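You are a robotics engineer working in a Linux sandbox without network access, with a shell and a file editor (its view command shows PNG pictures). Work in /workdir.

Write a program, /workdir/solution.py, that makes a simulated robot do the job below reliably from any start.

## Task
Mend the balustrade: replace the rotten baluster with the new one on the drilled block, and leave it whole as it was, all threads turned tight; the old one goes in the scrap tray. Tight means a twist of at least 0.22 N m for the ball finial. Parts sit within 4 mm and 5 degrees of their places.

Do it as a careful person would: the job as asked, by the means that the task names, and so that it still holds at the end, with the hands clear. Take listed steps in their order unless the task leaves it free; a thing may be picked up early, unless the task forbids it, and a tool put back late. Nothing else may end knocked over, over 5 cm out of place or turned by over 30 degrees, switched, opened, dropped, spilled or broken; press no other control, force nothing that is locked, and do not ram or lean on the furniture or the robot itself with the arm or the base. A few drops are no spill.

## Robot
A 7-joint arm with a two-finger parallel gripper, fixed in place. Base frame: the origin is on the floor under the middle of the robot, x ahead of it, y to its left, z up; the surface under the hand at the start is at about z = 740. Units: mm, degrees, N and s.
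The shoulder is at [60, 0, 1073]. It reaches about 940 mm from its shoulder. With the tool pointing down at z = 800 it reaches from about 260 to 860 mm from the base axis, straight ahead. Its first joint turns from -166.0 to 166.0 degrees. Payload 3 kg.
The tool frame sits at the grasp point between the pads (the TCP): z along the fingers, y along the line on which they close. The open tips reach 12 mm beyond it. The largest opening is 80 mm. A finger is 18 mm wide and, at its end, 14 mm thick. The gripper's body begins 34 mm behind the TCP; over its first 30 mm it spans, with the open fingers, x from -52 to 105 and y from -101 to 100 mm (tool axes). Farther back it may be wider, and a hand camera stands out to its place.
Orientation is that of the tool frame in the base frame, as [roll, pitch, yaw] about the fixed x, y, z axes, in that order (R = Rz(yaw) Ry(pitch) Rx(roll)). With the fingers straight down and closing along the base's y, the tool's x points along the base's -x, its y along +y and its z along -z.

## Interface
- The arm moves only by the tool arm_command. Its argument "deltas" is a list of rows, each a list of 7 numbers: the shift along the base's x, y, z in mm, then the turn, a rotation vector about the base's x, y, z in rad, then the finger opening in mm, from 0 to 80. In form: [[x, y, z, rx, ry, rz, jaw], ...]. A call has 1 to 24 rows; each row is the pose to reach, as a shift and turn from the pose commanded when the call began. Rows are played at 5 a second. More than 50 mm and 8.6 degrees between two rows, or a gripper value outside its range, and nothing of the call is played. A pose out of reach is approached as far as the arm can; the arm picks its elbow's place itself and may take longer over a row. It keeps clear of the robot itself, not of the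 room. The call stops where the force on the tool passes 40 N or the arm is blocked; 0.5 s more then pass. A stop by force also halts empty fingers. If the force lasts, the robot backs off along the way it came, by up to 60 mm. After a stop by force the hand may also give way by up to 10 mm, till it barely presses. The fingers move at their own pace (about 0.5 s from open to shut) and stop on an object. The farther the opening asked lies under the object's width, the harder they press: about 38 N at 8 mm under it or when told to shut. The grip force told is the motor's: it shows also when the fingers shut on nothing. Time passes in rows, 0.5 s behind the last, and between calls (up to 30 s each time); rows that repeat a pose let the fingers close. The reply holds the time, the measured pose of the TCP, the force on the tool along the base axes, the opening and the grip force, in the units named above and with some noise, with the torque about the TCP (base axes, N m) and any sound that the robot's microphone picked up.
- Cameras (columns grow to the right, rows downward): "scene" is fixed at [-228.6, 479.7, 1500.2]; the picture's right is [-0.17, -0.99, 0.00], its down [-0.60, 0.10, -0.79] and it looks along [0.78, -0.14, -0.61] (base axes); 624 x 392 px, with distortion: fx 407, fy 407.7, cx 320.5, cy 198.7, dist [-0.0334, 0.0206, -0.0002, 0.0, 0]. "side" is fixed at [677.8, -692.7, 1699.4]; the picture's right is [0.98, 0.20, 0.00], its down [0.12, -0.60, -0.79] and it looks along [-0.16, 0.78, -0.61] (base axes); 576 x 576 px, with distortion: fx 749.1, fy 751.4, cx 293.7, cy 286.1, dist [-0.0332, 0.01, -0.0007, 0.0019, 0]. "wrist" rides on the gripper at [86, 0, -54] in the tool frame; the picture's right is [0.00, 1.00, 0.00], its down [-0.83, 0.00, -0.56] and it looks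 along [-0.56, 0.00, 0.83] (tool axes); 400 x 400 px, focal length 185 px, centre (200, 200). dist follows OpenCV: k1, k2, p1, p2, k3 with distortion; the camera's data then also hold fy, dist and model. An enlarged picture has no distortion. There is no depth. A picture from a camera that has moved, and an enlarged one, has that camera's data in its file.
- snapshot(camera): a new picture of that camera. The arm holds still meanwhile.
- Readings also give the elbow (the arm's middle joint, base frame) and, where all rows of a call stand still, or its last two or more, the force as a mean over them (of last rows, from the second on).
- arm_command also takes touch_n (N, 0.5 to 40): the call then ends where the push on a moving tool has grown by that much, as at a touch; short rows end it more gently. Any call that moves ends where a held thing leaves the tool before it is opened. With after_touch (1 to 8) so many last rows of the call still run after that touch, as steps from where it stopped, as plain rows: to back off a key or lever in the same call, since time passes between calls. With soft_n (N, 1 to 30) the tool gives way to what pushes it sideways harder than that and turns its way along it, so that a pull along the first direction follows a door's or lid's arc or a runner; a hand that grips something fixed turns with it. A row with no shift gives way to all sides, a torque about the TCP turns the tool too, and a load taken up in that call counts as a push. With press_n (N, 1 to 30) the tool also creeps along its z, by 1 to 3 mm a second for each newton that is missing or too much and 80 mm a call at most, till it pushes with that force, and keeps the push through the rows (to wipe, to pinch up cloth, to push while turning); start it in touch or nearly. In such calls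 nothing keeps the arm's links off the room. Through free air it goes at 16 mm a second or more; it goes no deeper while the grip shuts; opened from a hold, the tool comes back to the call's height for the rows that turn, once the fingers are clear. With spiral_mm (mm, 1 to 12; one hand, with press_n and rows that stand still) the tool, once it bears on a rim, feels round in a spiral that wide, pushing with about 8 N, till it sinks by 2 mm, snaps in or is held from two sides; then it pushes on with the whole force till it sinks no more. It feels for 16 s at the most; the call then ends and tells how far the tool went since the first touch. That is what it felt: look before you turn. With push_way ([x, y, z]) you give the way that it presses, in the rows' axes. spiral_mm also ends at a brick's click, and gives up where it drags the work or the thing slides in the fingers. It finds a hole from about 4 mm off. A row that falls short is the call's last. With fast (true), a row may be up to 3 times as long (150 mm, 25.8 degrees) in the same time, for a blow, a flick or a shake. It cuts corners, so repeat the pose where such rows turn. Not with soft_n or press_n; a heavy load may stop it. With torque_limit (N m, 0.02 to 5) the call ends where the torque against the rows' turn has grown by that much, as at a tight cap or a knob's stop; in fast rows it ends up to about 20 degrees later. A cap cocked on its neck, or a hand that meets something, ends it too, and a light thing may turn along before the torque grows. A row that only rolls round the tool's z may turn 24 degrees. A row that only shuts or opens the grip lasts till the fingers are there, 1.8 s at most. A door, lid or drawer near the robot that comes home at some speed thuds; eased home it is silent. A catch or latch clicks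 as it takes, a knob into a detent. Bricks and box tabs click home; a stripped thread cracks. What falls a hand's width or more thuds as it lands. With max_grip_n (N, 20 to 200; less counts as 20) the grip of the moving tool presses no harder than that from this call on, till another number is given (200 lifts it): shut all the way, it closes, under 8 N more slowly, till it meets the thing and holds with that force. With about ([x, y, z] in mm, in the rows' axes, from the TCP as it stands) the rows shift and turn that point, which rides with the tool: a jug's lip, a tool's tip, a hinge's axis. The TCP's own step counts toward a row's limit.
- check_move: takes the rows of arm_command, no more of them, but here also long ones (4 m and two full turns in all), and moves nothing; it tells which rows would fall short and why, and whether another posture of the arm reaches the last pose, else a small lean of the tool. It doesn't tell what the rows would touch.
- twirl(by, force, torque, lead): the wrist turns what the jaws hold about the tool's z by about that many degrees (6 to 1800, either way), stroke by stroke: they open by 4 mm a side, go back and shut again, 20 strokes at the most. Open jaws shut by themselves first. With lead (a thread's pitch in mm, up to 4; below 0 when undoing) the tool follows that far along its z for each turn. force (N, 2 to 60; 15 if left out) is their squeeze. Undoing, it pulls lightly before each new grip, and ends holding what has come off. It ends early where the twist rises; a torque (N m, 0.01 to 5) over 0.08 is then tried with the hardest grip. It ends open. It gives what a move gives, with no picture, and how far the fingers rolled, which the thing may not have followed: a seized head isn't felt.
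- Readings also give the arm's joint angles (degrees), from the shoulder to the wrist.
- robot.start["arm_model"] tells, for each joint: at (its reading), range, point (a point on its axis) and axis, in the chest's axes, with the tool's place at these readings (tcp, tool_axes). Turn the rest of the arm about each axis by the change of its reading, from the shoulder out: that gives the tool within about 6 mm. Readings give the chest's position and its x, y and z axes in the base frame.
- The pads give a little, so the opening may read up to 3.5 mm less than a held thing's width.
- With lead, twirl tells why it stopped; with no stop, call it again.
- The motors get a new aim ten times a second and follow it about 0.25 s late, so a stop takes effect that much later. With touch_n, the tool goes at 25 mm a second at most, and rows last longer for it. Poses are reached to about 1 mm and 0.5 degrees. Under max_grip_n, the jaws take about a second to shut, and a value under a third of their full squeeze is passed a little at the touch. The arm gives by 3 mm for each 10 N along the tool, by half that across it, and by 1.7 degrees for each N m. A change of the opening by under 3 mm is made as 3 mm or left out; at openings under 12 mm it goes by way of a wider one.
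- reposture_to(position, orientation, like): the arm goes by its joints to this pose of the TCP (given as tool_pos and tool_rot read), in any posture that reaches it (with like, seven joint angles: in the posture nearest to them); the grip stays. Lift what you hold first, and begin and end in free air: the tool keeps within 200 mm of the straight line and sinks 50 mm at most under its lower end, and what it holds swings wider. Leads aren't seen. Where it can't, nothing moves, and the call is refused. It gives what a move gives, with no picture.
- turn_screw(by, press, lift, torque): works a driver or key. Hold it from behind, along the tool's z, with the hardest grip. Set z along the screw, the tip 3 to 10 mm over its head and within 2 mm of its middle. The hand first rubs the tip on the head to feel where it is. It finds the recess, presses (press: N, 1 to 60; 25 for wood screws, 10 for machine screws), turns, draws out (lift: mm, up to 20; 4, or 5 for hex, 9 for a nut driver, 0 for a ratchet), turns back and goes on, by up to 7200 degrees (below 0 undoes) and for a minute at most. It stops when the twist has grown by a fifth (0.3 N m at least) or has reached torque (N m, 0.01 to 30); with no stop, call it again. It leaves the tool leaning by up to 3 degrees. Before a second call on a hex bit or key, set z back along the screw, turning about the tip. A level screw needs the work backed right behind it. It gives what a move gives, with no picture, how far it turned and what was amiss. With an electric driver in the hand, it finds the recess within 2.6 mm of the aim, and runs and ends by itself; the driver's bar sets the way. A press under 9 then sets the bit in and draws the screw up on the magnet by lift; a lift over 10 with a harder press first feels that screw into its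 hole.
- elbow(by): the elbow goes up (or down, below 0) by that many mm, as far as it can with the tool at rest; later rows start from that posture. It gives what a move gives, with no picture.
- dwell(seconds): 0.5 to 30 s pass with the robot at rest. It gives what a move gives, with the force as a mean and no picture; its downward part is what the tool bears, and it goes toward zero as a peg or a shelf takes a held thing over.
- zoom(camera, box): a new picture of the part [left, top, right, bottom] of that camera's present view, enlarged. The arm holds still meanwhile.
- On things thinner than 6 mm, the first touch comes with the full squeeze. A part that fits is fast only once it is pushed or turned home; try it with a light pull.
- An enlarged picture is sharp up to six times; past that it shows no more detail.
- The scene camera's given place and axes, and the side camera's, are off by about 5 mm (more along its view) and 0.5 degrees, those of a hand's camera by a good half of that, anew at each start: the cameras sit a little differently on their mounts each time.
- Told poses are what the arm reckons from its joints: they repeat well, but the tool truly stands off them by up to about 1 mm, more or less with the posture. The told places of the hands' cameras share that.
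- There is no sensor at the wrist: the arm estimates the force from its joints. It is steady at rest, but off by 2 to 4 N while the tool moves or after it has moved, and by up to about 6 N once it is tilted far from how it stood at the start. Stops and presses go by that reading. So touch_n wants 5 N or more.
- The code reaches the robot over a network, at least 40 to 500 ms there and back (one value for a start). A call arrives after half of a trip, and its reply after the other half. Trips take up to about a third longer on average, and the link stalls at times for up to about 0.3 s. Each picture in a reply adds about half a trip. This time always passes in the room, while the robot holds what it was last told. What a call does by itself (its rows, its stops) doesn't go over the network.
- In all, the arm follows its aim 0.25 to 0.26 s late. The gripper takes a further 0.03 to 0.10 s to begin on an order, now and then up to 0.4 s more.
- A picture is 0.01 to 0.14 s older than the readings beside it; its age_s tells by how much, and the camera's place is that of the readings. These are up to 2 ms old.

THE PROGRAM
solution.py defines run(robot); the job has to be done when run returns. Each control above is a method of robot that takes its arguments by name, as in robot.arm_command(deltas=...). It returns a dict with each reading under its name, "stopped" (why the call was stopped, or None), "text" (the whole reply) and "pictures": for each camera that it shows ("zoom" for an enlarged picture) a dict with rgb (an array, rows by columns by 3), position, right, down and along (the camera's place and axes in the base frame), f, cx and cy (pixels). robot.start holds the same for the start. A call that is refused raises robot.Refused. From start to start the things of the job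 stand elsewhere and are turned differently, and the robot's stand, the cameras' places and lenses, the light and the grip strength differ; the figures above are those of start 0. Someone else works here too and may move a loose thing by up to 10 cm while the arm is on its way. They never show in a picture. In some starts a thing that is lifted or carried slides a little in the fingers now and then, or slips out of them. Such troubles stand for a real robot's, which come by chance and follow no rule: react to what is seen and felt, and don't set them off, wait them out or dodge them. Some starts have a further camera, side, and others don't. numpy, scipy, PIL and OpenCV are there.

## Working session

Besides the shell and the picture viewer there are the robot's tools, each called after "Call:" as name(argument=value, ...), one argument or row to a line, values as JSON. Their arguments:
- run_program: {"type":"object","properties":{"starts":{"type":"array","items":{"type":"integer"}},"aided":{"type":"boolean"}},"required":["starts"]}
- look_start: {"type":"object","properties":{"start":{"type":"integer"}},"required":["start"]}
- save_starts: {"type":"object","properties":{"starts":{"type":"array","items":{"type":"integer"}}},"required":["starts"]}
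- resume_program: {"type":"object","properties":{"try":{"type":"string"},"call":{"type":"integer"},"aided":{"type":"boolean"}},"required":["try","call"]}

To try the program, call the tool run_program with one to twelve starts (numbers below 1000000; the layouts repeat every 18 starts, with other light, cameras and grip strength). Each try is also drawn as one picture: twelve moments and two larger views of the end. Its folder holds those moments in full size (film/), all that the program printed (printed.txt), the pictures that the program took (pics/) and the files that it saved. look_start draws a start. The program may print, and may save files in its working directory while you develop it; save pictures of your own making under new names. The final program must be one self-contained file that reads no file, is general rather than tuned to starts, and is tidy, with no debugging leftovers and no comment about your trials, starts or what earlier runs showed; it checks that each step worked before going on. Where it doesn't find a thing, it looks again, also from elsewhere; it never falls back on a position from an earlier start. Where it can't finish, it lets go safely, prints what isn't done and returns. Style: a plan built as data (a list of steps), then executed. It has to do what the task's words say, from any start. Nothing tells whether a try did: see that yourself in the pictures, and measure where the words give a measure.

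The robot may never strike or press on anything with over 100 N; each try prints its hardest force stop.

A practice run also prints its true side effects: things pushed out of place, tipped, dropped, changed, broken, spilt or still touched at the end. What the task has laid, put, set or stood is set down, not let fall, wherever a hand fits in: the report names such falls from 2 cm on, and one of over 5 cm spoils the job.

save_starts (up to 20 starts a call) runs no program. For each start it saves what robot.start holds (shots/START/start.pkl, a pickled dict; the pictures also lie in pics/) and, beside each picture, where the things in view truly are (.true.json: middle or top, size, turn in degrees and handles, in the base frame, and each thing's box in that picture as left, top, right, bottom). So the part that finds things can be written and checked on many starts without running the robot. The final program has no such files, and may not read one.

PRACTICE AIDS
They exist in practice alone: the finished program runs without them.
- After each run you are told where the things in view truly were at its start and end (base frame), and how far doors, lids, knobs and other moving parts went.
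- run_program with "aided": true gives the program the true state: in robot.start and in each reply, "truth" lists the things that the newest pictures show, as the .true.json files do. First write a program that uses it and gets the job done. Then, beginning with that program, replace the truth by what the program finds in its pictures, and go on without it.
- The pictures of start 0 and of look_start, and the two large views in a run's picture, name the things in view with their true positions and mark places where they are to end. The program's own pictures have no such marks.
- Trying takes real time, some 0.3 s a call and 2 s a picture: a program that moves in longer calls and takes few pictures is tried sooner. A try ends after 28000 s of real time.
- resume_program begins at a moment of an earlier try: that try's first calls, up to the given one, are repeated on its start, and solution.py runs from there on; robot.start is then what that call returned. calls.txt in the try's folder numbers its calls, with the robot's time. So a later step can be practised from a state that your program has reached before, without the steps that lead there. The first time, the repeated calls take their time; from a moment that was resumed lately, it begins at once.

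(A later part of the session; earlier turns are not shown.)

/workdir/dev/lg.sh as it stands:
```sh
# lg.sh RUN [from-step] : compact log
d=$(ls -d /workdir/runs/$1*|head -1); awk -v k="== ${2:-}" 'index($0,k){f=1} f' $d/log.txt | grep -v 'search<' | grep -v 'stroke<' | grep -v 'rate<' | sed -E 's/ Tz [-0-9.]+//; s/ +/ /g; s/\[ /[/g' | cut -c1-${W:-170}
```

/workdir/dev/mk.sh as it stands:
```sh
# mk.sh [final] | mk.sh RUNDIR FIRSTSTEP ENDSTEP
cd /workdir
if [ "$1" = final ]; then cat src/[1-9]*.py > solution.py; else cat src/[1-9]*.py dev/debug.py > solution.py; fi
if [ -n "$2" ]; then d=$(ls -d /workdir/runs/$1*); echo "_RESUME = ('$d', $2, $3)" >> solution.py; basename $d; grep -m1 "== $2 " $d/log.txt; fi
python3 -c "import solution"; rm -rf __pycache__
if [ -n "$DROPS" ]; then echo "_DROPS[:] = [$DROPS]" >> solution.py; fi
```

Call:
run_program(
  starts=[19,28,29,32,21,24],
  aided=true,
)

```text
start 19: the program ran to its end; ended at 253 s after 110 calls; force stops 0; side effects: grille finial is still touched; picture: runs/033_start19/film.png
truly, at the start (base frame, mm): balustrade sill middle [782.0, 310.0, 846.0], turned -61.0 degrees; baluster middle [743.0, 381.0, 841.0], turned -61.0 degrees; baluster middle [522.0, 147.0, 829.0], turned -54.0 degrees; baluster middle [796.0, 286.0, 841.0], turned -61.0 degrees; baluster middle [822.0, 239.0, 841.0], turned -61.0 degrees; drilled rail middle [782.0, 310.0, 913.0], turned -61.0 degrees; handrail middle [782.0, 310.0, 931.0], turned -61.0 degrees; ball finial middle [716.0, 428.0, 965.0], turned -61.0 degrees; ball finial middle [849.0, 192.0, 965.0], turned -61.0 degrees; rotten baluster middle [769.0, 333.0, 841.0], turned -61.0 degrees; scrap tray top [452.0, 442.0, 744.0], turned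 -26.0 degrees; scrap tray middle [452.0, 442.0, 755.0], turned -26.0 degrees; drilled block middle [522.0, 147.0, 752.0], turned -54.0 degrees
truly, at the end (base frame, mm): balustrade sill middle [783.0, 311.0, 846.0], turned -61.0 degrees; baluster middle [744.0, 382.0, 841.0], turned -61.0 degrees; baluster middle [522.0, 147.0, 829.0], turned -54.0 degrees; baluster middle [796.0, 288.0, 841.0], turned -61.0 degrees; baluster middle [822.0, 241.0, 841.0], turned -61.0 degrees; drilled rail middle [783.0, 311.0, 913.0], turned -61.0 degrees; handrail middle [783.0, 311.0, 931.0], turned -61.0 degrees; ball finial middle [717.0, 429.0, 965.0], turned -61.0 degrees; ball finial middle [848.0, 193.0, 988.0], turned -61.0 degrees; rotten baluster middle [770.0, 335.0, 841.0], turned -61.0 degrees; scrap tray top [452.0, 442.0, 744.0], turned -26.0 degrees; cramp wedge middle [911.0, -37.0, 752.0], turned 45.0 degrees; cramp wedge middle [812.0, -136.0, 752.0], turned 45.0 degrees; drilled block middle [522.0, 147.0, 752.0], turned -54.0 degrees; frame stile middle [925.0, -136.0, 755.0], turned -135.0 degrees
Traceback (most recent call last):
  File "solution.py", line 1917, in run
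    _run(r)
    ~~~~^^^
  File "solution.py", line 1804, in run
    if not (attempt(robot, title, action)
            ~~~~~~~^^^^^^^^^^^^^^^^^^^^^^
  File "solution.py", line 1793, in attempt
    action()
    ~~~~~~^^
  File "solution.py", line 1884, in f
    return step(job, *a)
  File "solution.py", line 1649, in take_off_finial
    self.unscrew(finial)
    ~~~~~~~~~~~~^^^^^^^^
  File "solution.py", line 1572, in unscrew
    return self.lift(finial)
           ~~~~~~~~~^^^^^^^^
  File "solution.py", line 1898, in _l
    if d[0] == part.name:
       ~^^^
KeyError: 0

start 28: the program ran to its end; ended at 218 s after 92 calls; force stops 0; side effects: grille finial is still touched; picture: runs/033_start28/film.png
truly, at the start (base frame, mm): balustrade sill middle [803.0, 238.0, 846.0], turned -71.0 degrees; baluster middle [777.0, 315.0, 841.0], turned -71.0 degrees; baluster middle [595.0, 37.0, 829.0], turned -79.0 degrees; baluster middle [812.0, 212.0, 841.0], turned -71.0 degrees; baluster middle [829.0, 161.0, 841.0], turned -71.0 degrees; drilled rail middle [803.0, 238.0, 913.0], turned -71.0 degrees; handrail middle [803.0, 238.0, 931.0], turned -71.0 degrees; ball finial middle [760.0, 366.0, 965.0], turned -71.0 degrees; ball finial middle [846.0, 110.0, 965.0], turned -71.0 degrees; rotten baluster middle [795.0, 263.0, 841.0], turned -71.0 degrees; scrap tray top [431.0, 332.0, 744.0], turned -176.0 degrees; scrap tray middle [431.0, 332.0, 755.0], turned -176.0 degrees
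truly, at the end (base frame, mm): balustrade sill middle [803.0, 237.0, 846.0], turned -71.0 degrees; baluster middle [778.0, 314.0, 841.0], turned -72.0 degrees; baluster middle [595.0, 37.0, 829.0], turned -79.0 degrees; baluster middle [812.0, 212.0, 841.0], turned -72.0 degrees; baluster middle [829.0, 160.0, 841.0], turned -72.0 degrees; drilled rail middle [803.0, 237.0, 913.0], turned -72.0 degrees; handrail middle [803.0, 237.0, 931.0], turned -71.0 degrees; ball finial middle [760.0, 365.0, 965.0], turned -71.0 degrees; ball finial middle [846.0, 109.0, 988.0], turned 150.0 degrees; rotten baluster middle [795.0, 263.0, 841.0], turned -72.0 degrees; scrap tray top [431.0, 332.0, 744.0], turned -176.0 degrees; cramp wedge middle [911.0, -108.0, 752.0], turned 45.0 degrees; drilled block middle [595.0, 37.0, 752.0], turned -79.0 degrees; cramp wedge middle [812.0, -207.0, 752.0], turned 45.0 degrees; frame stile middle [925.0, -207.0, 755.0], turned -135.0 degrees
Traceback (most recent call last):
  File "solution.py", line 1917, in run
    _run(r)
    ~~~~^^^
  File "solution.py", line 1804, in run
    if not (attempt(robot, title, action)
            ~~~~~~~^^^^^^^^^^^^^^^^^^^^^^
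  File "solution.py", line 1793, in attempt
    action()
    ~~~~~~^^
  File "solution.py", line 1884, in f
    return step(job, *a)
  File "solution.py", line 1649, in take_off_finial
    self.unscrew(finial)
    ~~~~~~~~~~~~^^^^^^^^
  File "solution.py", line 1572, in unscrew
    return self.lift(finial)
           ~~~~~~~~~^^^^^^^^
  File "solution.py", line 1898, in _l
    if d[0] == part.name:
       ~^^^
KeyError: 0

start 29: the program ran to its end; ended at 128 s after 58 calls; force stops 0; side effects: grille finial is still touched; picture: runs/033_start29/film.png
truly, at the start (base frame, mm): balustrade sill middle [670.0, -227.0, 846.0], turned -46.0 degrees; baluster middle [614.0, -169.0, 841.0], turned -46.0 degrees; baluster middle [585.0, -516.0, 829.0], turned -61.0 degrees; baluster middle [689.0, -247.0, 841.0], turned -46.0 degrees; baluster middle [726.0, -286.0, 841.0], turned -46.0 degrees; drilled rail middle [670.0, -227.0, 913.0], turned -46.0 degrees; handrail middle [670.0, -227.0, 931.0], turned -46.0 degrees; ball finial middle [577.0, -130.0, 965.0], turned -46.0 degrees; ball finial middle [763.0, -325.0, 965.0], turned -46.0 degrees; rotten baluster middle [651.0, -208.0, 841.0], turned -46.0 degrees; scrap tray top [608.0, 100.0, 744.0], turned -90.0 degrees
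truly, at the end (base frame, mm): balustrade sill middle [670.0, -228.0, 846.0], turned -46.0 degrees; baluster middle [614.0, -170.0, 841.0], turned -46.0 degrees; baluster middle [585.0, -516.0, 829.0], turned -61.0 degrees; baluster middle [689.0, -248.0, 841.0], turned -46.0 degrees; baluster middle [726.0, -287.0, 841.0], turned -46.0 degrees; drilled rail middle [670.0, -228.0, 913.0], turned -46.0 degrees; handrail middle [670.0, -228.0, 931.0], turned -46.0 degrees; ball finial middle [577.0, -131.0, 965.0], turned -46.0 degrees; ball finial middle [764.0, -325.0, 988.0], turned 44.0 degrees; rotten baluster middle [652.0, -209.0, 841.0], turned -46.0 degrees; scrap tray top [608.0, 100.0, 744.0], turned -90.0 degrees; drilled block middle [585.0, -516.0, 752.0], turned -61.0 degrees; leaflet middle [941.0, 8.0, 873.0], turned -86.0 degrees
Traceback (most recent call last):
  File "solution.py", line 1917, in run
    _run(r)
    ~~~~^^^
  File "solution.py", line 1804, in run
    if not (attempt(robot, title, action)
            ~~~~~~~^^^^^^^^^^^^^^^^^^^^^^
  File "solution.py", line 1793, in attempt
    action()
    ~~~~~~^^
  File "solution.py", line 1884, in f
    return step(job, *a)
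  File "solution.py", line 1649, in take_off_finial
    self.unscrew(finial)
    ~~~~~~~~~~~~^^^^^^^^
  File "solution.py", line 1572, in unscrew
    return self.lift(finial)
           ~~~~~~~~~^^^^^^^^
  File "solution.py", line 1898, in _l
    if d[0] == part.name:
       ~^^^
KeyError: 0

start 32: the program ran to its end; ended at 130 s after 59 calls; force stops 0; side effects: grille finial is still touched; picture: runs/033_start32/film.png
truly, at the start (base frame, mm): balustrade sill middle [536.0, 243.0, 846.0], turned 4.0 degrees; baluster middle [456.0, 237.0, 841.0], turned 4.0 degrees; baluster middle [675.0, -28.0, 829.0], turned -70.0 degrees; baluster middle [563.0, 245.0, 841.0], turned 4.0 degrees; baluster middle [617.0, 249.0, 841.0], turned 4.0 degrees; drilled rail middle [536.0, 243.0, 913.0], turned 4.0 degrees; handrail middle [536.0, 243.0, 931.0], turned 4.0 degrees; ball finial middle [402.0, 233.0, 965.0], turned 4.0 degrees; ball finial middle [671.0, 253.0, 965.0], turned 4.0 degrees; rotten baluster middle [510.0, 241.0, 841.0], turned 4.0 degrees; scrap tray top [324.0, 465.0, 744.0], turned -45.0 degrees
truly, at the end (base frame, mm): balustrade sill middle [537.0, 244.0, 846.0], turned 4.0 degrees; baluster middle [456.0, 238.0, 841.0], turned 4.0 degrees; baluster middle [675.0, -28.0, 829.0], turned -70.0 degrees; baluster middle [564.0, 246.0, 841.0], turned 4.0 degrees; baluster middle [618.0, 250.0, 841.0], turned 4.0 degrees; drilled rail middle [537.0, 244.0, 913.0], turned 4.0 degrees; handrail middle [537.0, 244.0, 931.0], turned 4.0 degrees; ball finial middle [402.0, 235.0, 988.0], turned 96.0 degrees; ball finial middle [672.0, 253.0, 965.0], turned 4.0 degrees; rotten baluster middle [510.0, 242.0, 841.0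], turned 4.0 degrees; scrap tray top [324.0, 465.0, 744.0], turned -45.0 degrees; scrap tray middle [324.0, 465.0, 755.0], turned -45.0 degrees; leaflet middle [625.0, 584.0, 873.0], turned -36.0 degrees; drilled block middle [675.0, -28.0, 752.0], turned -70.0 degrees
Traceback (most recent call last):
  File "solution.py", line 1917, in run
    _run(r)
    ~~~~^^^
  File "solution.py", line 1804, in run
    if not (attempt(robot, title, action)
            ~~~~~~~^^^^^^^^^^^^^^^^^^^^^^
  File "solution.py", line 1793, in attempt
    action()
    ~~~~~~^^
  File "solution.py", line 1884, in f
    return step(job, *a)
  File "solution.py", line 1649, in take_off_finial
    self.unscrew(finial)
    ~~~~~~~~~~~~^^^^^^^^
  File "solution.py", line 1572, in unscrew
    return self.lift(finial)
           ~~~~~~~~~^^^^^^^^
  File "solution.py", line 1898, in _l
    if d[0] == part.name:
       ~^^^
KeyError: 0

start 21: the program ran to its end; ended at 149 s after 60 calls; force stops 0; side effects: grille finial is still touched; picture: runs/033_start21/film.png
truly, at the start (base frame, mm): balustrade sill middle [467.0, 552.0, 846.0], turned -32.0 degrees; baluster middle [398.0, 595.0, 841.0], turned -32.0 degrees; baluster middle [246.0, 514.0, 829.0], turned -65.0 degrees; baluster middle [489.0, 538.0, 841.0], turned -32.0 degrees; baluster middle [535.0, 509.0, 841.0], turned -32.0 degrees; drilled rail middle [467.0, 552.0, 913.0], turned -32.0 degrees; handrail middle [467.0, 552.0, 931.0], turned -32.0 degrees; ball finial middle [352.0, 623.0, 965.0], turned -32.0 degrees; ball finial middle [581.0, 480.0, 965.0], turned -32.0 degrees; rotten baluster middle [444.0, 566.0, 841.0], turned -32.0 degrees; scrap tray top [79.0, 720.0, 744.0], turned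 138.0 degrees
truly, at the end (base frame, mm): balustrade sill middle [466.0, 551.0, 846.0], turned -32.0 degrees; baluster middle [397.0, 594.0, 841.0], turned -32.0 degrees; baluster middle [246.0, 514.0, 829.0], turned -65.0 degrees; baluster middle [489.0, 537.0, 841.0], turned -32.0 degrees; baluster middle [535.0, 508.0, 841.0], turned -32.0 degrees; drilled rail middle [466.0, 551.0, 913.0], turned -32.0 degrees; handrail middle [466.0, 551.0, 931.0], turned -32.0 degrees; ball finial middle [352.0, 623.0, 965.0], turned -32.0 degrees; ball finial middle [580.0, 480.0, 988.0], turned 59.0 degrees; rotten baluster middle [443.0, 565.0, 841.0], turned -32.0 degrees; scrap tray top [79.0, 720.0, 744.0], turned 138.0 degrees; cramp wedge middle [557.0, 317.0, 752.0], turned 45.0 degrees; frame stile middle [571.0, 218.0, 755.0], turned -135.0 degrees; cramp wedge middle [458.0, 218.0, 752.0], turned 45.0 degrees; drilled block middle [246.0, 514.0, 752.0], turned -65.0 degrees
Traceback (most recent call last):
  File "solution.py", line 1917, in run
    _run(r)
    ~~~~^^^
  File "solution.py", line 1804, in run
    if not (attempt(robot, title, action)
            ~~~~~~~^^^^^^^^^^^^^^^^^^^^^^
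  File "solution.py", line 1793, in attempt
    action()
    ~~~~~~^^
  File "solution.py", line 1884, in f
    return step(job, *a)
  File "solution.py", line 1649, in take_off_finial
    self.unscrew(finial)
    ~~~~~~~~~~~~^^^^^^^^
  File "solution.py", line 1572, in unscrew
    return self.lift(finial)
           ~~~~~~~~~^^^^^^^^
  File "solution.py", line 1898, in _l
    if d[0] == part.name:
       ~^^^
KeyError: 0

start 24: the program ran to its end; ended at 254 s after 104 calls; force stops 0; side effects: grille finial is still touched; picture: runs/033_start24/film.png
truly, at the start (base frame, mm): balustrade sill middle [692.0, 330.0, 846.0], turned -16.0 degrees; baluster middle [614.0, 352.0, 841.0], turned -16.0 degrees; baluster middle [505.0, 138.0, 829.0], turned -71.0 degrees; baluster middle [718.0, 322.0, 841.0], turned -16.0 degrees; baluster middle [770.0, 307.0, 841.0], turned -16.0 degrees; drilled rail middle [692.0, 330.0, 913.0], turned -16.0 degrees; handrail middle [692.0, 330.0, 931.0], turned -16.0 degrees; ball finial middle [563.0, 367.0, 965.0], turned -16.0 degrees; ball finial middle [822.0, 292.0, 965.0], turned -16.0 degrees; rotten baluster middle [666.0, 337.0, 841.0], turned -16.0 degrees; scrap tray top [253.0, 536.0, 744.0], turned -45.0 degrees
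truly, at the end (base frame, mm): balustrade sill middle [693.0, 328.0, 846.0], turned -16.0 degrees; baluster middle [615.0, 349.0, 841.0], turned -16.0 degrees; baluster middle [505.0, 138.0, 829.0], turned -71.0 degrees; baluster middle [719.0, 320.0, 841.0], turned -16.0 degrees; baluster middle [771.0, 306.0, 841.0], turned -16.0 degrees; drilled rail middle [693.0, 328.0, 913.0], turned -16.0 degrees; handrail middle [693.0, 328.0, 931.0], turned -16.0 degrees; ball finial middle [563.0, 364.0, 965.0], turned -16.0 degrees; ball finial middle [823.0, 292.0, 987.0], turned -130.0 degrees; rotten baluster middle [667.0, 335.0, 841.0], turned -16.0 degrees; cramp wedge middle [911.0, -37.0, 752.0], turned 45.0 degrees; drilled block middle [505.0, 138.0, 752.0], turned -71.0 degrees
Traceback (most recent call last):
  File "solution.py", line 1917, in run
    _run(r)
    ~~~~^^^
  File "solution.py", line 1804, in run
    if not (attempt(robot, title, action)
            ~~~~~~~^^^^^^^^^^^^^^^^^^^^^^
  File "solution.py", line 1793, in attempt
    action()
    ~~~~~~^^
  File "solution.py", line 1884, in f
    return step(job, *a)
  File "solution.py", line 1649, in take_off_finial
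    self.unscrew(finial)
    ~~~~~~~~~~~~^^^^^^^^
  File "solution.py", line 1572, in unscrew
    return self.lift(finial)
           ~~~~~~~~~^^^^^^^^
  File "solution.py", line 1898, in _l
    if d[0] == part.name:
       ~^^^
KeyError: 0
```

```bash
cd /workdir && sed -i 's/        if d\[0\] == part.name:/        if isinstance(d, tuple) and d[0] == part.name:/' dev/debug.py && DROPS="'random', dict(finial=0.3, baluster=0.8, rail=0.5, handrail=0.5)" sh dev/mk.sh
```

```text
(no output)
```

Call:
run_program(
  starts=[19,28,29,32,21,24],
  aided=true,
)

```text
start 19: the program ran to its end; ended at 720 s after 354 calls; force stops 0; side effects: none; picture: runs/034_start19/film.png
truly, at the start (base frame, mm): balustrade sill middle [782.0, 310.0, 846.0], turned -61.0 degrees; baluster middle [743.0, 381.0, 841.0], turned -61.0 degrees; baluster middle [522.0, 147.0, 829.0], turned -54.0 degrees; baluster middle [796.0, 286.0, 841.0], turned -61.0 degrees; baluster middle [822.0, 239.0, 841.0], turned -61.0 degrees; drilled rail middle [782.0, 310.0, 913.0], turned -61.0 degrees; handrail middle [782.0, 310.0, 931.0], turned -61.0 degrees; ball finial middle [716.0, 428.0, 965.0], turned -61.0 degrees; ball finial middle [849.0, 192.0, 965.0], turned -61.0 degrees; rotten baluster middle [769.0, 333.0, 841.0], turned -61.0 degrees; scrap tray top [452.0, 442.0, 744.0], turned -26.0 degrees; scrap tray middle [452.0, 442.0, 755.0], turned -26.0 degrees; drilled block middle [522.0, 147.0, 752.0], turned -54.0 degrees
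truly, at the end (base frame, mm): balustrade sill middle [784.0, 313.0, 846.0], turned -61.0 degrees; baluster middle [745.0, 384.0, 841.0], turned -63.0 degrees; baluster middle [771.0, 336.0, 841.0], turned -28.0 degrees; baluster middle [796.0, 289.0, 841.0], turned -63.0 degrees; baluster middle [822.0, 242.0, 841.0], turned -64.0 degrees; drilled rail middle [783.0, 313.0, 913.0], turned -61.0 degrees; handrail middle [705.0, 270.0, 765.0], turned -55.0 degrees; ball finial middle [239.0, 630.0, 763.0], turned -90.0 degrees; ball finial middle [341.0, 571.0, 763.0], turned 130.0 degrees; rotten baluster middle [449.0, 434.0, 757.0], turned -27.0 degrees; scrap tray top [452.0, 442.0, 744.0], turned -26.0 degrees; drilled block middle [522.0, 146.0, 752.0], turned -54.0 degrees
lift the handrail off: dropped handrail
lay the rotten baluster in the tray: dropped rotten baluster
put the new baluster in: dropped new baluster
put the handrail back: the arm was stopped (stopped in row 19: the arm was blocked (hand on something outside); the commanded pose is now the measured one)
put the handrail back: the arm was stopped (stopped in row 2: the arm was blocked (hand on something outside); the commanded pose is now the measured one)
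put the handrail back: the arm was stopped (stopped in row 2: the arm was blocked (hand on something outside); the commanded pose is now the measured one)
put the handrail back: the arm was stopped (stopped in row 5: the arm was blocked (hand on something outside); the commanded pose is now the measured one)
Not done: put the handrail back; screw the second finial tight; screw the first finial tight; check the balustrade; stand clear

start 28: the program ran to its end; ended at 1005 s after 498 calls; force stops 0; side effects: none; picture: runs/034_start28/film.png
truly, at the start (base frame, mm): balustrade sill middle [803.0, 238.0, 846.0], turned -71.0 degrees; baluster middle [777.0, 315.0, 841.0], turned -71.0 degrees; baluster middle [595.0, 37.0, 829.0], turned -79.0 degrees; baluster middle [812.0, 212.0, 841.0], turned -71.0 degrees; baluster middle [829.0, 161.0, 841.0], turned -71.0 degrees; drilled rail middle [803.0, 238.0, 913.0], turned -71.0 degrees; handrail middle [803.0, 238.0, 931.0], turned -71.0 degrees; ball finial middle [760.0, 366.0, 965.0], turned -71.0 degrees; ball finial middle [846.0, 110.0, 965.0], turned -71.0 degrees; rotten baluster middle [795.0, 263.0, 841.0], turned -71.0 degrees; scrap tray top [431.0, 332.0, 744.0], turned -176.0 degrees; scrap tray middle [431.0, 332.0, 755.0], turned -176.0 degrees
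truly, at the end (base frame, mm): balustrade sill middle [804.0, 238.0, 846.0], turned -72.0 degrees; baluster middle [778.0, 315.0, 841.0], turned -72.0 degrees; baluster middle [795.0, 264.0, 841.0], turned -68.0 degrees; baluster middle [812.0, 213.0, 841.0], turned -72.0 degrees; baluster middle [829.0, 161.0, 841.0], turned -71.0 degrees; drilled rail middle [804.0, 239.0, 913.0], turned -72.0 degrees; handrail middle [804.0, 238.0, 931.0], turned -72.0 degrees; ball finial middle [761.0, 366.0, 965.0], turned -178.0 degrees; ball finial middle [1056.0, -80.0, 756.0], turned 4.0 degrees; rotten baluster middle [428.0, 325.0, 757.0], turned 5.0 degrees; scrap tray top [431.0, 332.0, 744.0], turned -176.0 degrees
unscrew the first finial: dropped first finial
lift the handrail off: dropped handrail
put the new baluster in: dropped new baluster
screw the first finial tight: the arm was stopped (the pose was not reached)
screw the first finial tight: the arm was stopped (the pose was not reached)
screw the first finial tight: the arm was stopped (the pose was not reached)
screw the first finial tight: the arm was stopped (the pose was not reached)
Not done: screw the first finial tight; check the balustrade; stand clear

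start 29: the program ran to its end; ended at 1024 s after 567 calls; force stops 0; side effects: none; picture: runs/034_start29/film.png
truly, at the start (base frame, mm): balustrade sill middle [670.0, -227.0, 846.0], turned -46.0 degrees; baluster middle [614.0, -169.0, 841.0], turned -46.0 degrees; baluster middle [585.0, -516.0, 829.0], turned -61.0 degrees; baluster middle [689.0, -247.0, 841.0], turned -46.0 degrees; baluster middle [726.0, -286.0, 841.0], turned -46.0 degrees; drilled rail middle [670.0, -227.0, 913.0], turned -46.0 degrees; handrail middle [670.0, -227.0, 931.0], turned -46.0 degrees; ball finial middle [577.0, -130.0, 965.0], turned -46.0 degrees; ball finial middle [763.0, -325.0, 965.0], turned -46.0 degrees; rotten baluster middle [651.0, -208.0, 841.0], turned -46.0 degrees; scrap tray top [608.0, 100.0, 744.0], turned -90.0 degrees
truly, at the end (base frame, mm): balustrade sill middle [667.0, -231.0, 846.0], turned -48.0 degrees; baluster middle [612.0, -171.0, 841.0], turned -47.0 degrees; baluster middle [648.0, -211.0, 841.0], turned 47.0 degrees; baluster middle [685.0, -251.0, 841.0], turned -48.0 degrees; baluster middle [721.0, -291.0, 841.0], turned -47.0 degrees; drilled rail middle [667.0, -230.0, 913.0], turned -48.0 degrees; handrail middle [668.0, -232.0, 931.0], turned -48.0 degrees; ball finial middle [576.0, -131.0, 965.0], turned 26.0 degrees; ball finial middle [758.0, -331.0, 965.0], turned -168.0 degrees; rotten baluster middle [611.0, 101.0, 757.0], turned -90.0 degrees; scrap tray top [608.0, 100.0, 744.0], turned -90.0 degrees
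lift the handrail off: dropped handrail
lift the drilled rail off: dropped drilled rail
lay the rotten baluster in the tray: dropped rotten baluster
put the new baluster in: dropped new baluster
put the handrail back: dropped handrail
The balustrade is mended.

start 32: the program ran to its end; ended at 812 s after 436 calls; force stops 3, the hardest at 40 N; side effects: none; picture: runs/034_start32/film.png
truly, at the start (base frame, mm): balustrade sill middle [536.0, 243.0, 846.0], turned 4.0 degrees; baluster middle [456.0, 237.0, 841.0], turned 4.0 degrees; baluster middle [675.0, -28.0, 829.0], turned -70.0 degrees; baluster middle [563.0, 245.0, 841.0], turned 4.0 degrees; baluster middle [617.0, 249.0, 841.0], turned 4.0 degrees; drilled rail middle [536.0, 243.0, 913.0], turned 4.0 degrees; handrail middle [536.0, 243.0, 931.0], turned 4.0 degrees; ball finial middle [402.0, 233.0, 965.0], turned 4.0 degrees; ball finial middle [671.0, 253.0, 965.0], turned 4.0 degrees; rotten baluster middle [510.0, 241.0, 841.0], turned 4.0 degrees; scrap tray top [324.0, 465.0, 744.0], turned -45.0 degrees
truly, at the end (base frame, mm): balustrade sill middle [540.0, 246.0, 846.0], turned 5.0 degrees; baluster middle [459.0, 240.0, 841.0], turned 5.0 degrees; baluster middle [513.0, 244.0, 841.0], turned 47.0 degrees; baluster middle [566.0, 249.0, 841.0], turned 5.0 degrees; baluster middle [620.0, 253.0, 841.0], turned 5.0 degrees; drilled rail middle [240.0, 590.0, 747.0], turned 43.0 degrees; handrail middle [537.0, 343.0, 765.0], turned 17.0 degrees; ball finial middle [560.0, 49.0, 763.0], turned 51.0 degrees; ball finial middle [580.0, 313.0, 756.0], turned 62.0 degrees; rotten baluster middle [316.0, 465.0, 757.0], turned 139.0 degrees; scrap tray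 top [324.0, 465.0, 744.0], turned -45.0 degrees
unscrew the first finial: dropped first finial
unscrew the second finial: dropped second finial
lift the handrail off: dropped handrail
lift the drilled rail off: dropped drilled rail
lay the rotten baluster in the tray: dropped rotten baluster
put the new baluster in: dropped new baluster
put the drilled rail back: the fingers did not get round the drilled rail
put the drilled rail back: the fingers did not get round the drilled rail
put the drilled rail back: the fingers did not get round the drilled rail
put the drilled rail back: the fingers did not get round the drilled rail
Not done: put the drilled rail back; put the handrail back; screw the second finial tight; screw the first finial tight; check the balustrade; stand clear

start 21: the program ran to its end; ended at 537 s after 229 calls; force stops 0; side effects: none; picture: runs/034_start21/film.png
truly, at the start (base frame, mm): balustrade sill middle [467.0, 552.0, 846.0], turned -32.0 degrees; baluster middle [398.0, 595.0, 841.0], turned -32.0 degrees; baluster middle [246.0, 514.0, 829.0], turned -65.0 degrees; baluster middle [489.0, 538.0, 841.0], turned -32.0 degrees; baluster middle [535.0, 509.0, 841.0], turned -32.0 degrees; drilled rail middle [467.0, 552.0, 913.0], turned -32.0 degrees; handrail middle [467.0, 552.0, 931.0], turned -32.0 degrees; ball finial middle [352.0, 623.0, 965.0], turned -32.0 degrees; ball finial middle [581.0, 480.0, 965.0], turned -32.0 degrees; rotten baluster middle [444.0, 566.0, 841.0], turned -32.0 degrees; scrap tray top [79.0, 720.0, 744.0], turned 138.0 degrees
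truly, at the end (base frame, mm): balustrade sill middle [466.0, 548.0, 846.0], turned -34.0 degrees; baluster middle [398.0, 593.0, 841.0], turned -34.0 degrees; baluster middle [246.0, 516.0, 829.0], turned -67.0 degrees; baluster middle [488.0, 533.0, 841.0], turned -34.0 degrees; baluster middle [533.0, 503.0, 841.0], turned -34.0 degrees; drilled rail middle [465.0, 547.0, 913.0], turned -34.0 degrees; handrail middle [459.0, 537.0, 948.0], turned -28.0 degrees; ball finial middle [279.0, 331.0, 763.0], turned -19.0 degrees; ball finial middle [125.0, 431.0, 756.0], turned -80.0 degrees; rotten baluster middle [443.0, 563.0, 841.0], turned -34.0 degrees; scrap tray top [79.0, 720.0, 744.0], turned 138.0 degrees
unscrew the first finial: dropped first finial
lift the handrail off: dropped handrail
lift the handrail off: the handrail does not come away
lift the handrail off: the handrail does not come away
lift the handrail off: the handrail does not come away
Not done: lift the handrail off; lift the drilled rail off; find the rotten baluster; lay the rotten baluster in the tray; put the new baluster in; put the drilled rail back; put the handrail back; screw the second finial tight; screw the first finial tight; check the balustrade; stand clear

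start 24: the program ran to its end; ended at 284 s after 120 calls; force stops 0; side effects: none; picture: runs/034_start24/film.png
truly, at the start (base frame, mm): balustrade sill middle [692.0, 330.0, 846.0], turned -16.0 degrees; baluster middle [614.0, 352.0, 841.0], turned -16.0 degrees; baluster middle [505.0, 138.0, 829.0], turned -71.0 degrees; baluster middle [718.0, 322.0, 841.0], turned -16.0 degrees; baluster middle [770.0, 307.0, 841.0], turned -16.0 degrees; drilled rail middle [692.0, 330.0, 913.0], turned -16.0 degrees; handrail middle [692.0, 330.0, 931.0], turned -16.0 degrees; ball finial middle [563.0, 367.0, 965.0], turned -16.0 degrees; ball finial middle [822.0, 292.0, 965.0], turned -16.0 degrees; rotten baluster middle [666.0, 337.0, 841.0], turned -16.0 degrees; scrap tray top [253.0, 536.0, 744.0], turned -45.0 degrees
truly, at the end (base frame, mm): balustrade sill middle [693.0, 328.0, 846.0], turned -16.0 degrees; baluster middle [615.0, 350.0, 841.0], turned -16.0 degrees; baluster middle [505.0, 138.0, 829.0], turned -71.0 degrees; baluster middle [719.0, 321.0, 841.0], turned -16.0 degrees; baluster middle [771.0, 306.0, 841.0], turned -16.0 degrees; drilled rail middle [693.0, 328.0, 913.0], turned -16.0 degrees; handrail middle [693.0, 328.0, 931.0], turned -16.0 degrees; ball finial middle [563.0, 365.0, 965.0], turned -16.0 degrees; ball finial middle [823.0, 292.0, 972.0], turned -130.0 degrees; rotten baluster middle [667.0, 336.0, 841.0], turned -16.0 degrees; scrap tray top [253.0, 536.0, 744.0], turned -45.0 degrees; drilled block middle [505.0, 138.0, 752.0], turned -71.0 degrees
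unscrew the first finial: dropped first finial
unscrew the first finial: the arm was stopped (the pose was not reached)
unscrew the first finial: the arm was stopped (the pose was not reached)
unscrew the first finial: the arm was stopped (the pose was not reached)
Not done: unscrew the first finial; unscrew the second finial; lift the handrail off; lift the drilled rail off; find the rotten baluster; lay the rotten baluster in the tray; put the new baluster in; put the drilled rail back; put the handrail back; screw the second finial tight; screw the first finial tight; check the balustrade; stand clear
```

```bash
cd /workdir && W=230 sh dev/lg.sh 034_start24 2 | sed -E 's/ F \[[^]]*\]//' | grep -A14 dropped | head -22; echo; W=200 sh dev/lg.sh 034_start21 4 | grep -A26 'dropped hand' | grep -v look_from | cut -c1-170; echo; W=210 sh dev/lg.sh 034_start32 9 | head -16
```

```text
254.5 #106 !! unscrew the first finial: dropped first finial
258.9 #107 hop<travel<look_from_above 18 [692.3 308.7 1159.4] w 58.8 J 14 37 17 50 -5 98 48 sw -12
262.3 #109 hop<travel<look_from_above 12 [745.3 178.8 1159.3] w 58.8 J 2 39 26 49 -22 99 -48 sw -22
262.3 #110 fit30 confirm<find_anew v14 sill 8 0.66 [695.1 326. 739.5] yaw 164.3 tilt 0.1 d [1. -2.2 -0.8] true [693.0, 328.0, 846.0] -16.0 0
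267.9 #111 hop<travel<look_from_above 16 [754.2 284.5 1069. ] w 58.8 J 12 45 14 51 -2 86 72 sw -11
271.5 #113 hop<travel<look_from_above 13 [749.4 250.5 1070. ] w 58.8 J 8 46 25 50 -21 93 -23 sw -22
275.1 #115 hop<travel<look_from_above 13 [798.2 262. 1070. ] w 58.8 J 4 50 34 49 -33 82 -120 sw -31
275.1 #116 == 2 unscrew the first finial
277.4 #117 hop<travel<reach_for 24 [797.8 266.7 1065.1] w 51.8 out of reach, approached as far as the arm can: row 4 (row 4: the arm is stretched; short by 3.0 mm and 7.0 degrees) J 13 62 29 24 -30 94 -102 sw -17
277.4 #117 !! unscrew the first finial: the arm was stopped (the pose was not reached)
277.4 #117 == 2 unscrew the first finial
278.6 #118 hop<travel<reach_for 22 [795.8 267.3 1064.1] w 51.8 out of reach, approached as far as the arm can: row 1 (row 1: the arm is stretched; short by 2.0 mm and 4.0 degrees) J 13 61 29 26 -28 94 -98 sw -110
278.6 #118 !! unscrew the first finial: the arm was stopped (the pose was not reached)
278.6 #118 == 2 unscrew the first finial
279.7 #119 hop<travel<reach_for 21 [794.7 267.5 1063.3] w 51.8 out of reach, approached as far as the arm can: row 1 (row 1: the arm is stretched; short by 2.0 mm and 4.0 degrees) J 13 60 27 27 -26 94 -94 sw -76

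435.7 #173 !! lift the handrail off: dropped handrail
436.8 #174 recover<attempt<<genexpr> 1 [466.5 548.5 1020.9] F [-0.4 -0.3 -0.5] w 79.9 J 47 26 6 89 -3 64 -93 sw -3
438.6 #175 move<recover<attempt 4 [467.5 548.2 1065.7] F [-0.4 0.1 1.1] w 79.9 J 47 24 7 85 -2 70 -93 sw -3
446.9 #179 fit215 confirm<find_anew v40 sill 6 0.30 [464.8 549. 740. ] yaw 148.0 tilt 0.1 d [-0.1 0.4 0. ] true [465.0, 550.0, 846.0] -32.0 0
462.4 #185 == 4 lift the handrail off
468.7 #187 hop<travel<reach_for 5 [506.8 521.1 1099.6] F [-0.5 0.9 0.2] w 74.0 J 41 22 7 84 2 70 -101 sw -2
468.7 #188 fit284 confirm<locate v44 sill 7 0.73 [464.9 548.4 739.9] yaw 148.3 tilt 0.1 d [-0. -0.2 -0.1] true [465.0, 550.0, 846.0] -32.0 0
468.7 #188 fit285 confirm<locate v44 handrail 1 0.74 [463.9 547. 950.5] yaw 149.2 tilt 6.1 d [-0. 0. 0.3] true [464.0, 548.0, 950.0] -31.0 7
471.5 #189 hop<reach_for<take 6 [465.7 541.8 995.6] F [0.4 -0.9 2.5] w 74.0 J 43 24 9 96 1 55 -97 sw -3
474.6 #190 reach_for<take<take_off_rail 9 {'touch_n': 8} [464.2 546.2 954.7] F [0. 0.5 1.9] w 74.0 J 45 28 7 98 2 50 -98 sw -3
474.6 #191 fit286 confirm<reach_for v45 handrail 1 0.80 [464.2 547.2 950.6] yaw 149.1 tilt 6.3 d [0.3 0.3 0.1] true [464.0, 548.0, 950.0] -31.0 7
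476.4 #192 move<reach_for<take 1 [463.9 546.5 954.5] F [0.3 -0.5 1.8] w 74.0 J 45 28 7 98 2 50 -98 sw -3
477.8 #193 shut_on<take<take_off_rail 1 {'max_grip_n': 200} [464.2 546.8 954.8] F [0.8 1.1 1.3] w 50.0 J 45 28 7 98 2 50 -98 sw -3
479.3 #194 pull<lift<_l 9 {'touch_n': 9} [463.7 545.7 954.8] F [-2.1 -2.8 1.2] w 50.0 stopped in row 2: the force on the tool changed by as much as was asked; the command
480.4 #195 pull<lift<_l 1 {'touch_n': 12} [464.6 547.4 955.3] F [-4. -2.7 1.6] w 50.0 J 45 28 7 97 2 51 -97 sw -3
482.6 #196 let_go<release<lift 1 [464.5 547.3 955.3] F [-0.6 0.7 0.4] w 74.0 J 45 28 7 97 2 51 -97 sw -3
484.3 #197 move<release<lift 4 [466.3 542.2 999.4] F [0.7 0.2 0.1] w 74.0 J 44 24 8 96 2 55 -97 sw -3
484.3 #197 !! lift the handrail off: the handrail does not come away
485.6 #198 recover<attempt<<genexpr> 1 [466.1 542.4 999.3] F [0.6 0.2 0. ] w 79.9 J 44 24 8 96 2 55 -97 sw -3
487.4 #199 move<recover<attempt 4 [468.7 537.9 1043.6] F [0.2 0.5 -0.1] w 79.9 J 43 21 8 94 2 60 -97 sw -3
487.4 #199 == 4 lift the handrail off
489.5 #201 hop<travel<reach_for 4 [507.5 521.5 1100. ] F [-1.2 2.3 -1.1] w 74.0 J 41 23 8 83 2 71 -100 sw -3

641.3 #315 == 9 put the drilled rail back
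647.1 #317 hop<travel<reach_for 24 [202.8 557.4 904.4] F [0.5 0.3 0.4] w 62.4 J 53 19 22 121 -11 41 40 sw -8
647.1 #318 fit572 confirm<locate v74 drilled rail 1 0.53 [240. 590.9 747.4] yaw 42.9 tilt 0.0 d [0.3 0.1 0.7] true [240.0, 590.0, 747.0] 43.0 0
651.3 #320 hop<travel<look_from_above 13 [210.9 496.8 1139.6] F [-0.2 -0.5 1.1] w 62.4 J 46 -2 26 109 0 80 0 sw 1
655.5 #323 hop<travel<reach_for 13 [201.9 557. 904.4] F [-0.5 1.7 0. ] w 62.4 J 52 19 23 121 -11 41 40 sw -8
655.5 #324 fit587 confirm<locate v77 drilled rail 1 0.52 [240. 590.9 747.6] yaw 42.9 tilt 0.0 d [0.4 0.7 0.9] true [240.0, 590.0, 747.0] 43.0 0
659.7 #326 hop<travel<look_from_above 13 [210.8 496.3 1140. ] F [-0.2 0.9 -0.8] w 62.4 J 44 -2 27 109 0 80 0 sw 1
663.9 #329 hop<travel<reach_for 13 [202.4 555.9 904.3] F [-0.9 -0.6 -1.3] w 62.4 J 51 19 25 121 -12 41 41 sw -9
663.9 #330 fit602 confirm<locate v80 drilled rail 1 0.53 [240.1 590.7 747.5] yaw 42.9 tilt 0.0 d [0.6 0.6 0.8] true [240.0, 590.0, 747.0] 43.0 0
668.1 #332 hop<travel<look_from_above 13 [210.1 495.9 1140.2] F [-1.3 0.8 -0.6] w 62.4 J 43 -3 29 109 1 80 0 sw 1
672.2 #335 hop<travel<reach_for 13 [202.8 556. 904.5] F [0.4 0.7 0.4] w 62.4 J 52 19 23 121 -11 41 40 sw -8
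672.2 #336 fit617 confirm<locate v83 drilled rail 1 0.52 [240.1 590.8 747.6] yaw 42.9 tilt 0.0 d [0.7 0.5 0.9] true [240.0, 590.0, 747.0] 43.0 0
676.5 #338 hop<travel<look_from_above 13 [210.6 496.6 1139.5] F [-0.3 0. 0.1] w 62.4 J 44 -2 28 109 1 80 0 sw 1
680.6 #341 hop<travel<reach_for 13 [202.4 556.4 904. ] F [0.3 0.8 1. ] w 62.4 J 50 19 25 121 -12 41 41 sw -9
680.6 #342 fit632 confirm<locate v86 drilled rail 1 0.52 [239.9 590.8 747.5] yaw 42.9 tilt 0.0 d [0.4 0.9 0.8] true [240.0, 590.0, 747.0] 43.0 0
684.9 #344 hop<travel<look_from_above 13 [210.4 495.8 1140.2] F [0.2 -0.4 0.6] w 62.4 J 43 -3 29 109 1 80 -1 sw 1
```

```bash
cd /workdir && ls runs/034_start21/film | head -20; python3 - <<'E'
import cv2,glob,numpy as np
ims=[]
for r in ('034_start19','034_start21','034_start32'):
    im=cv2.imread(f'/workdir/runs/{r}/film.png'); ims.append(im[600:,:])
cv2.imwrite('/workdir/dev/m.png',np.vstack(ims))
E
```

```text
00_0s.png
01_28s.png
02_58s.png
03_82s.png
04_107s.png
05_142s.png
06_173s.png
07_232s.png
08_297s.png
09_372s.png
10_436s.png
11_537s.png
```

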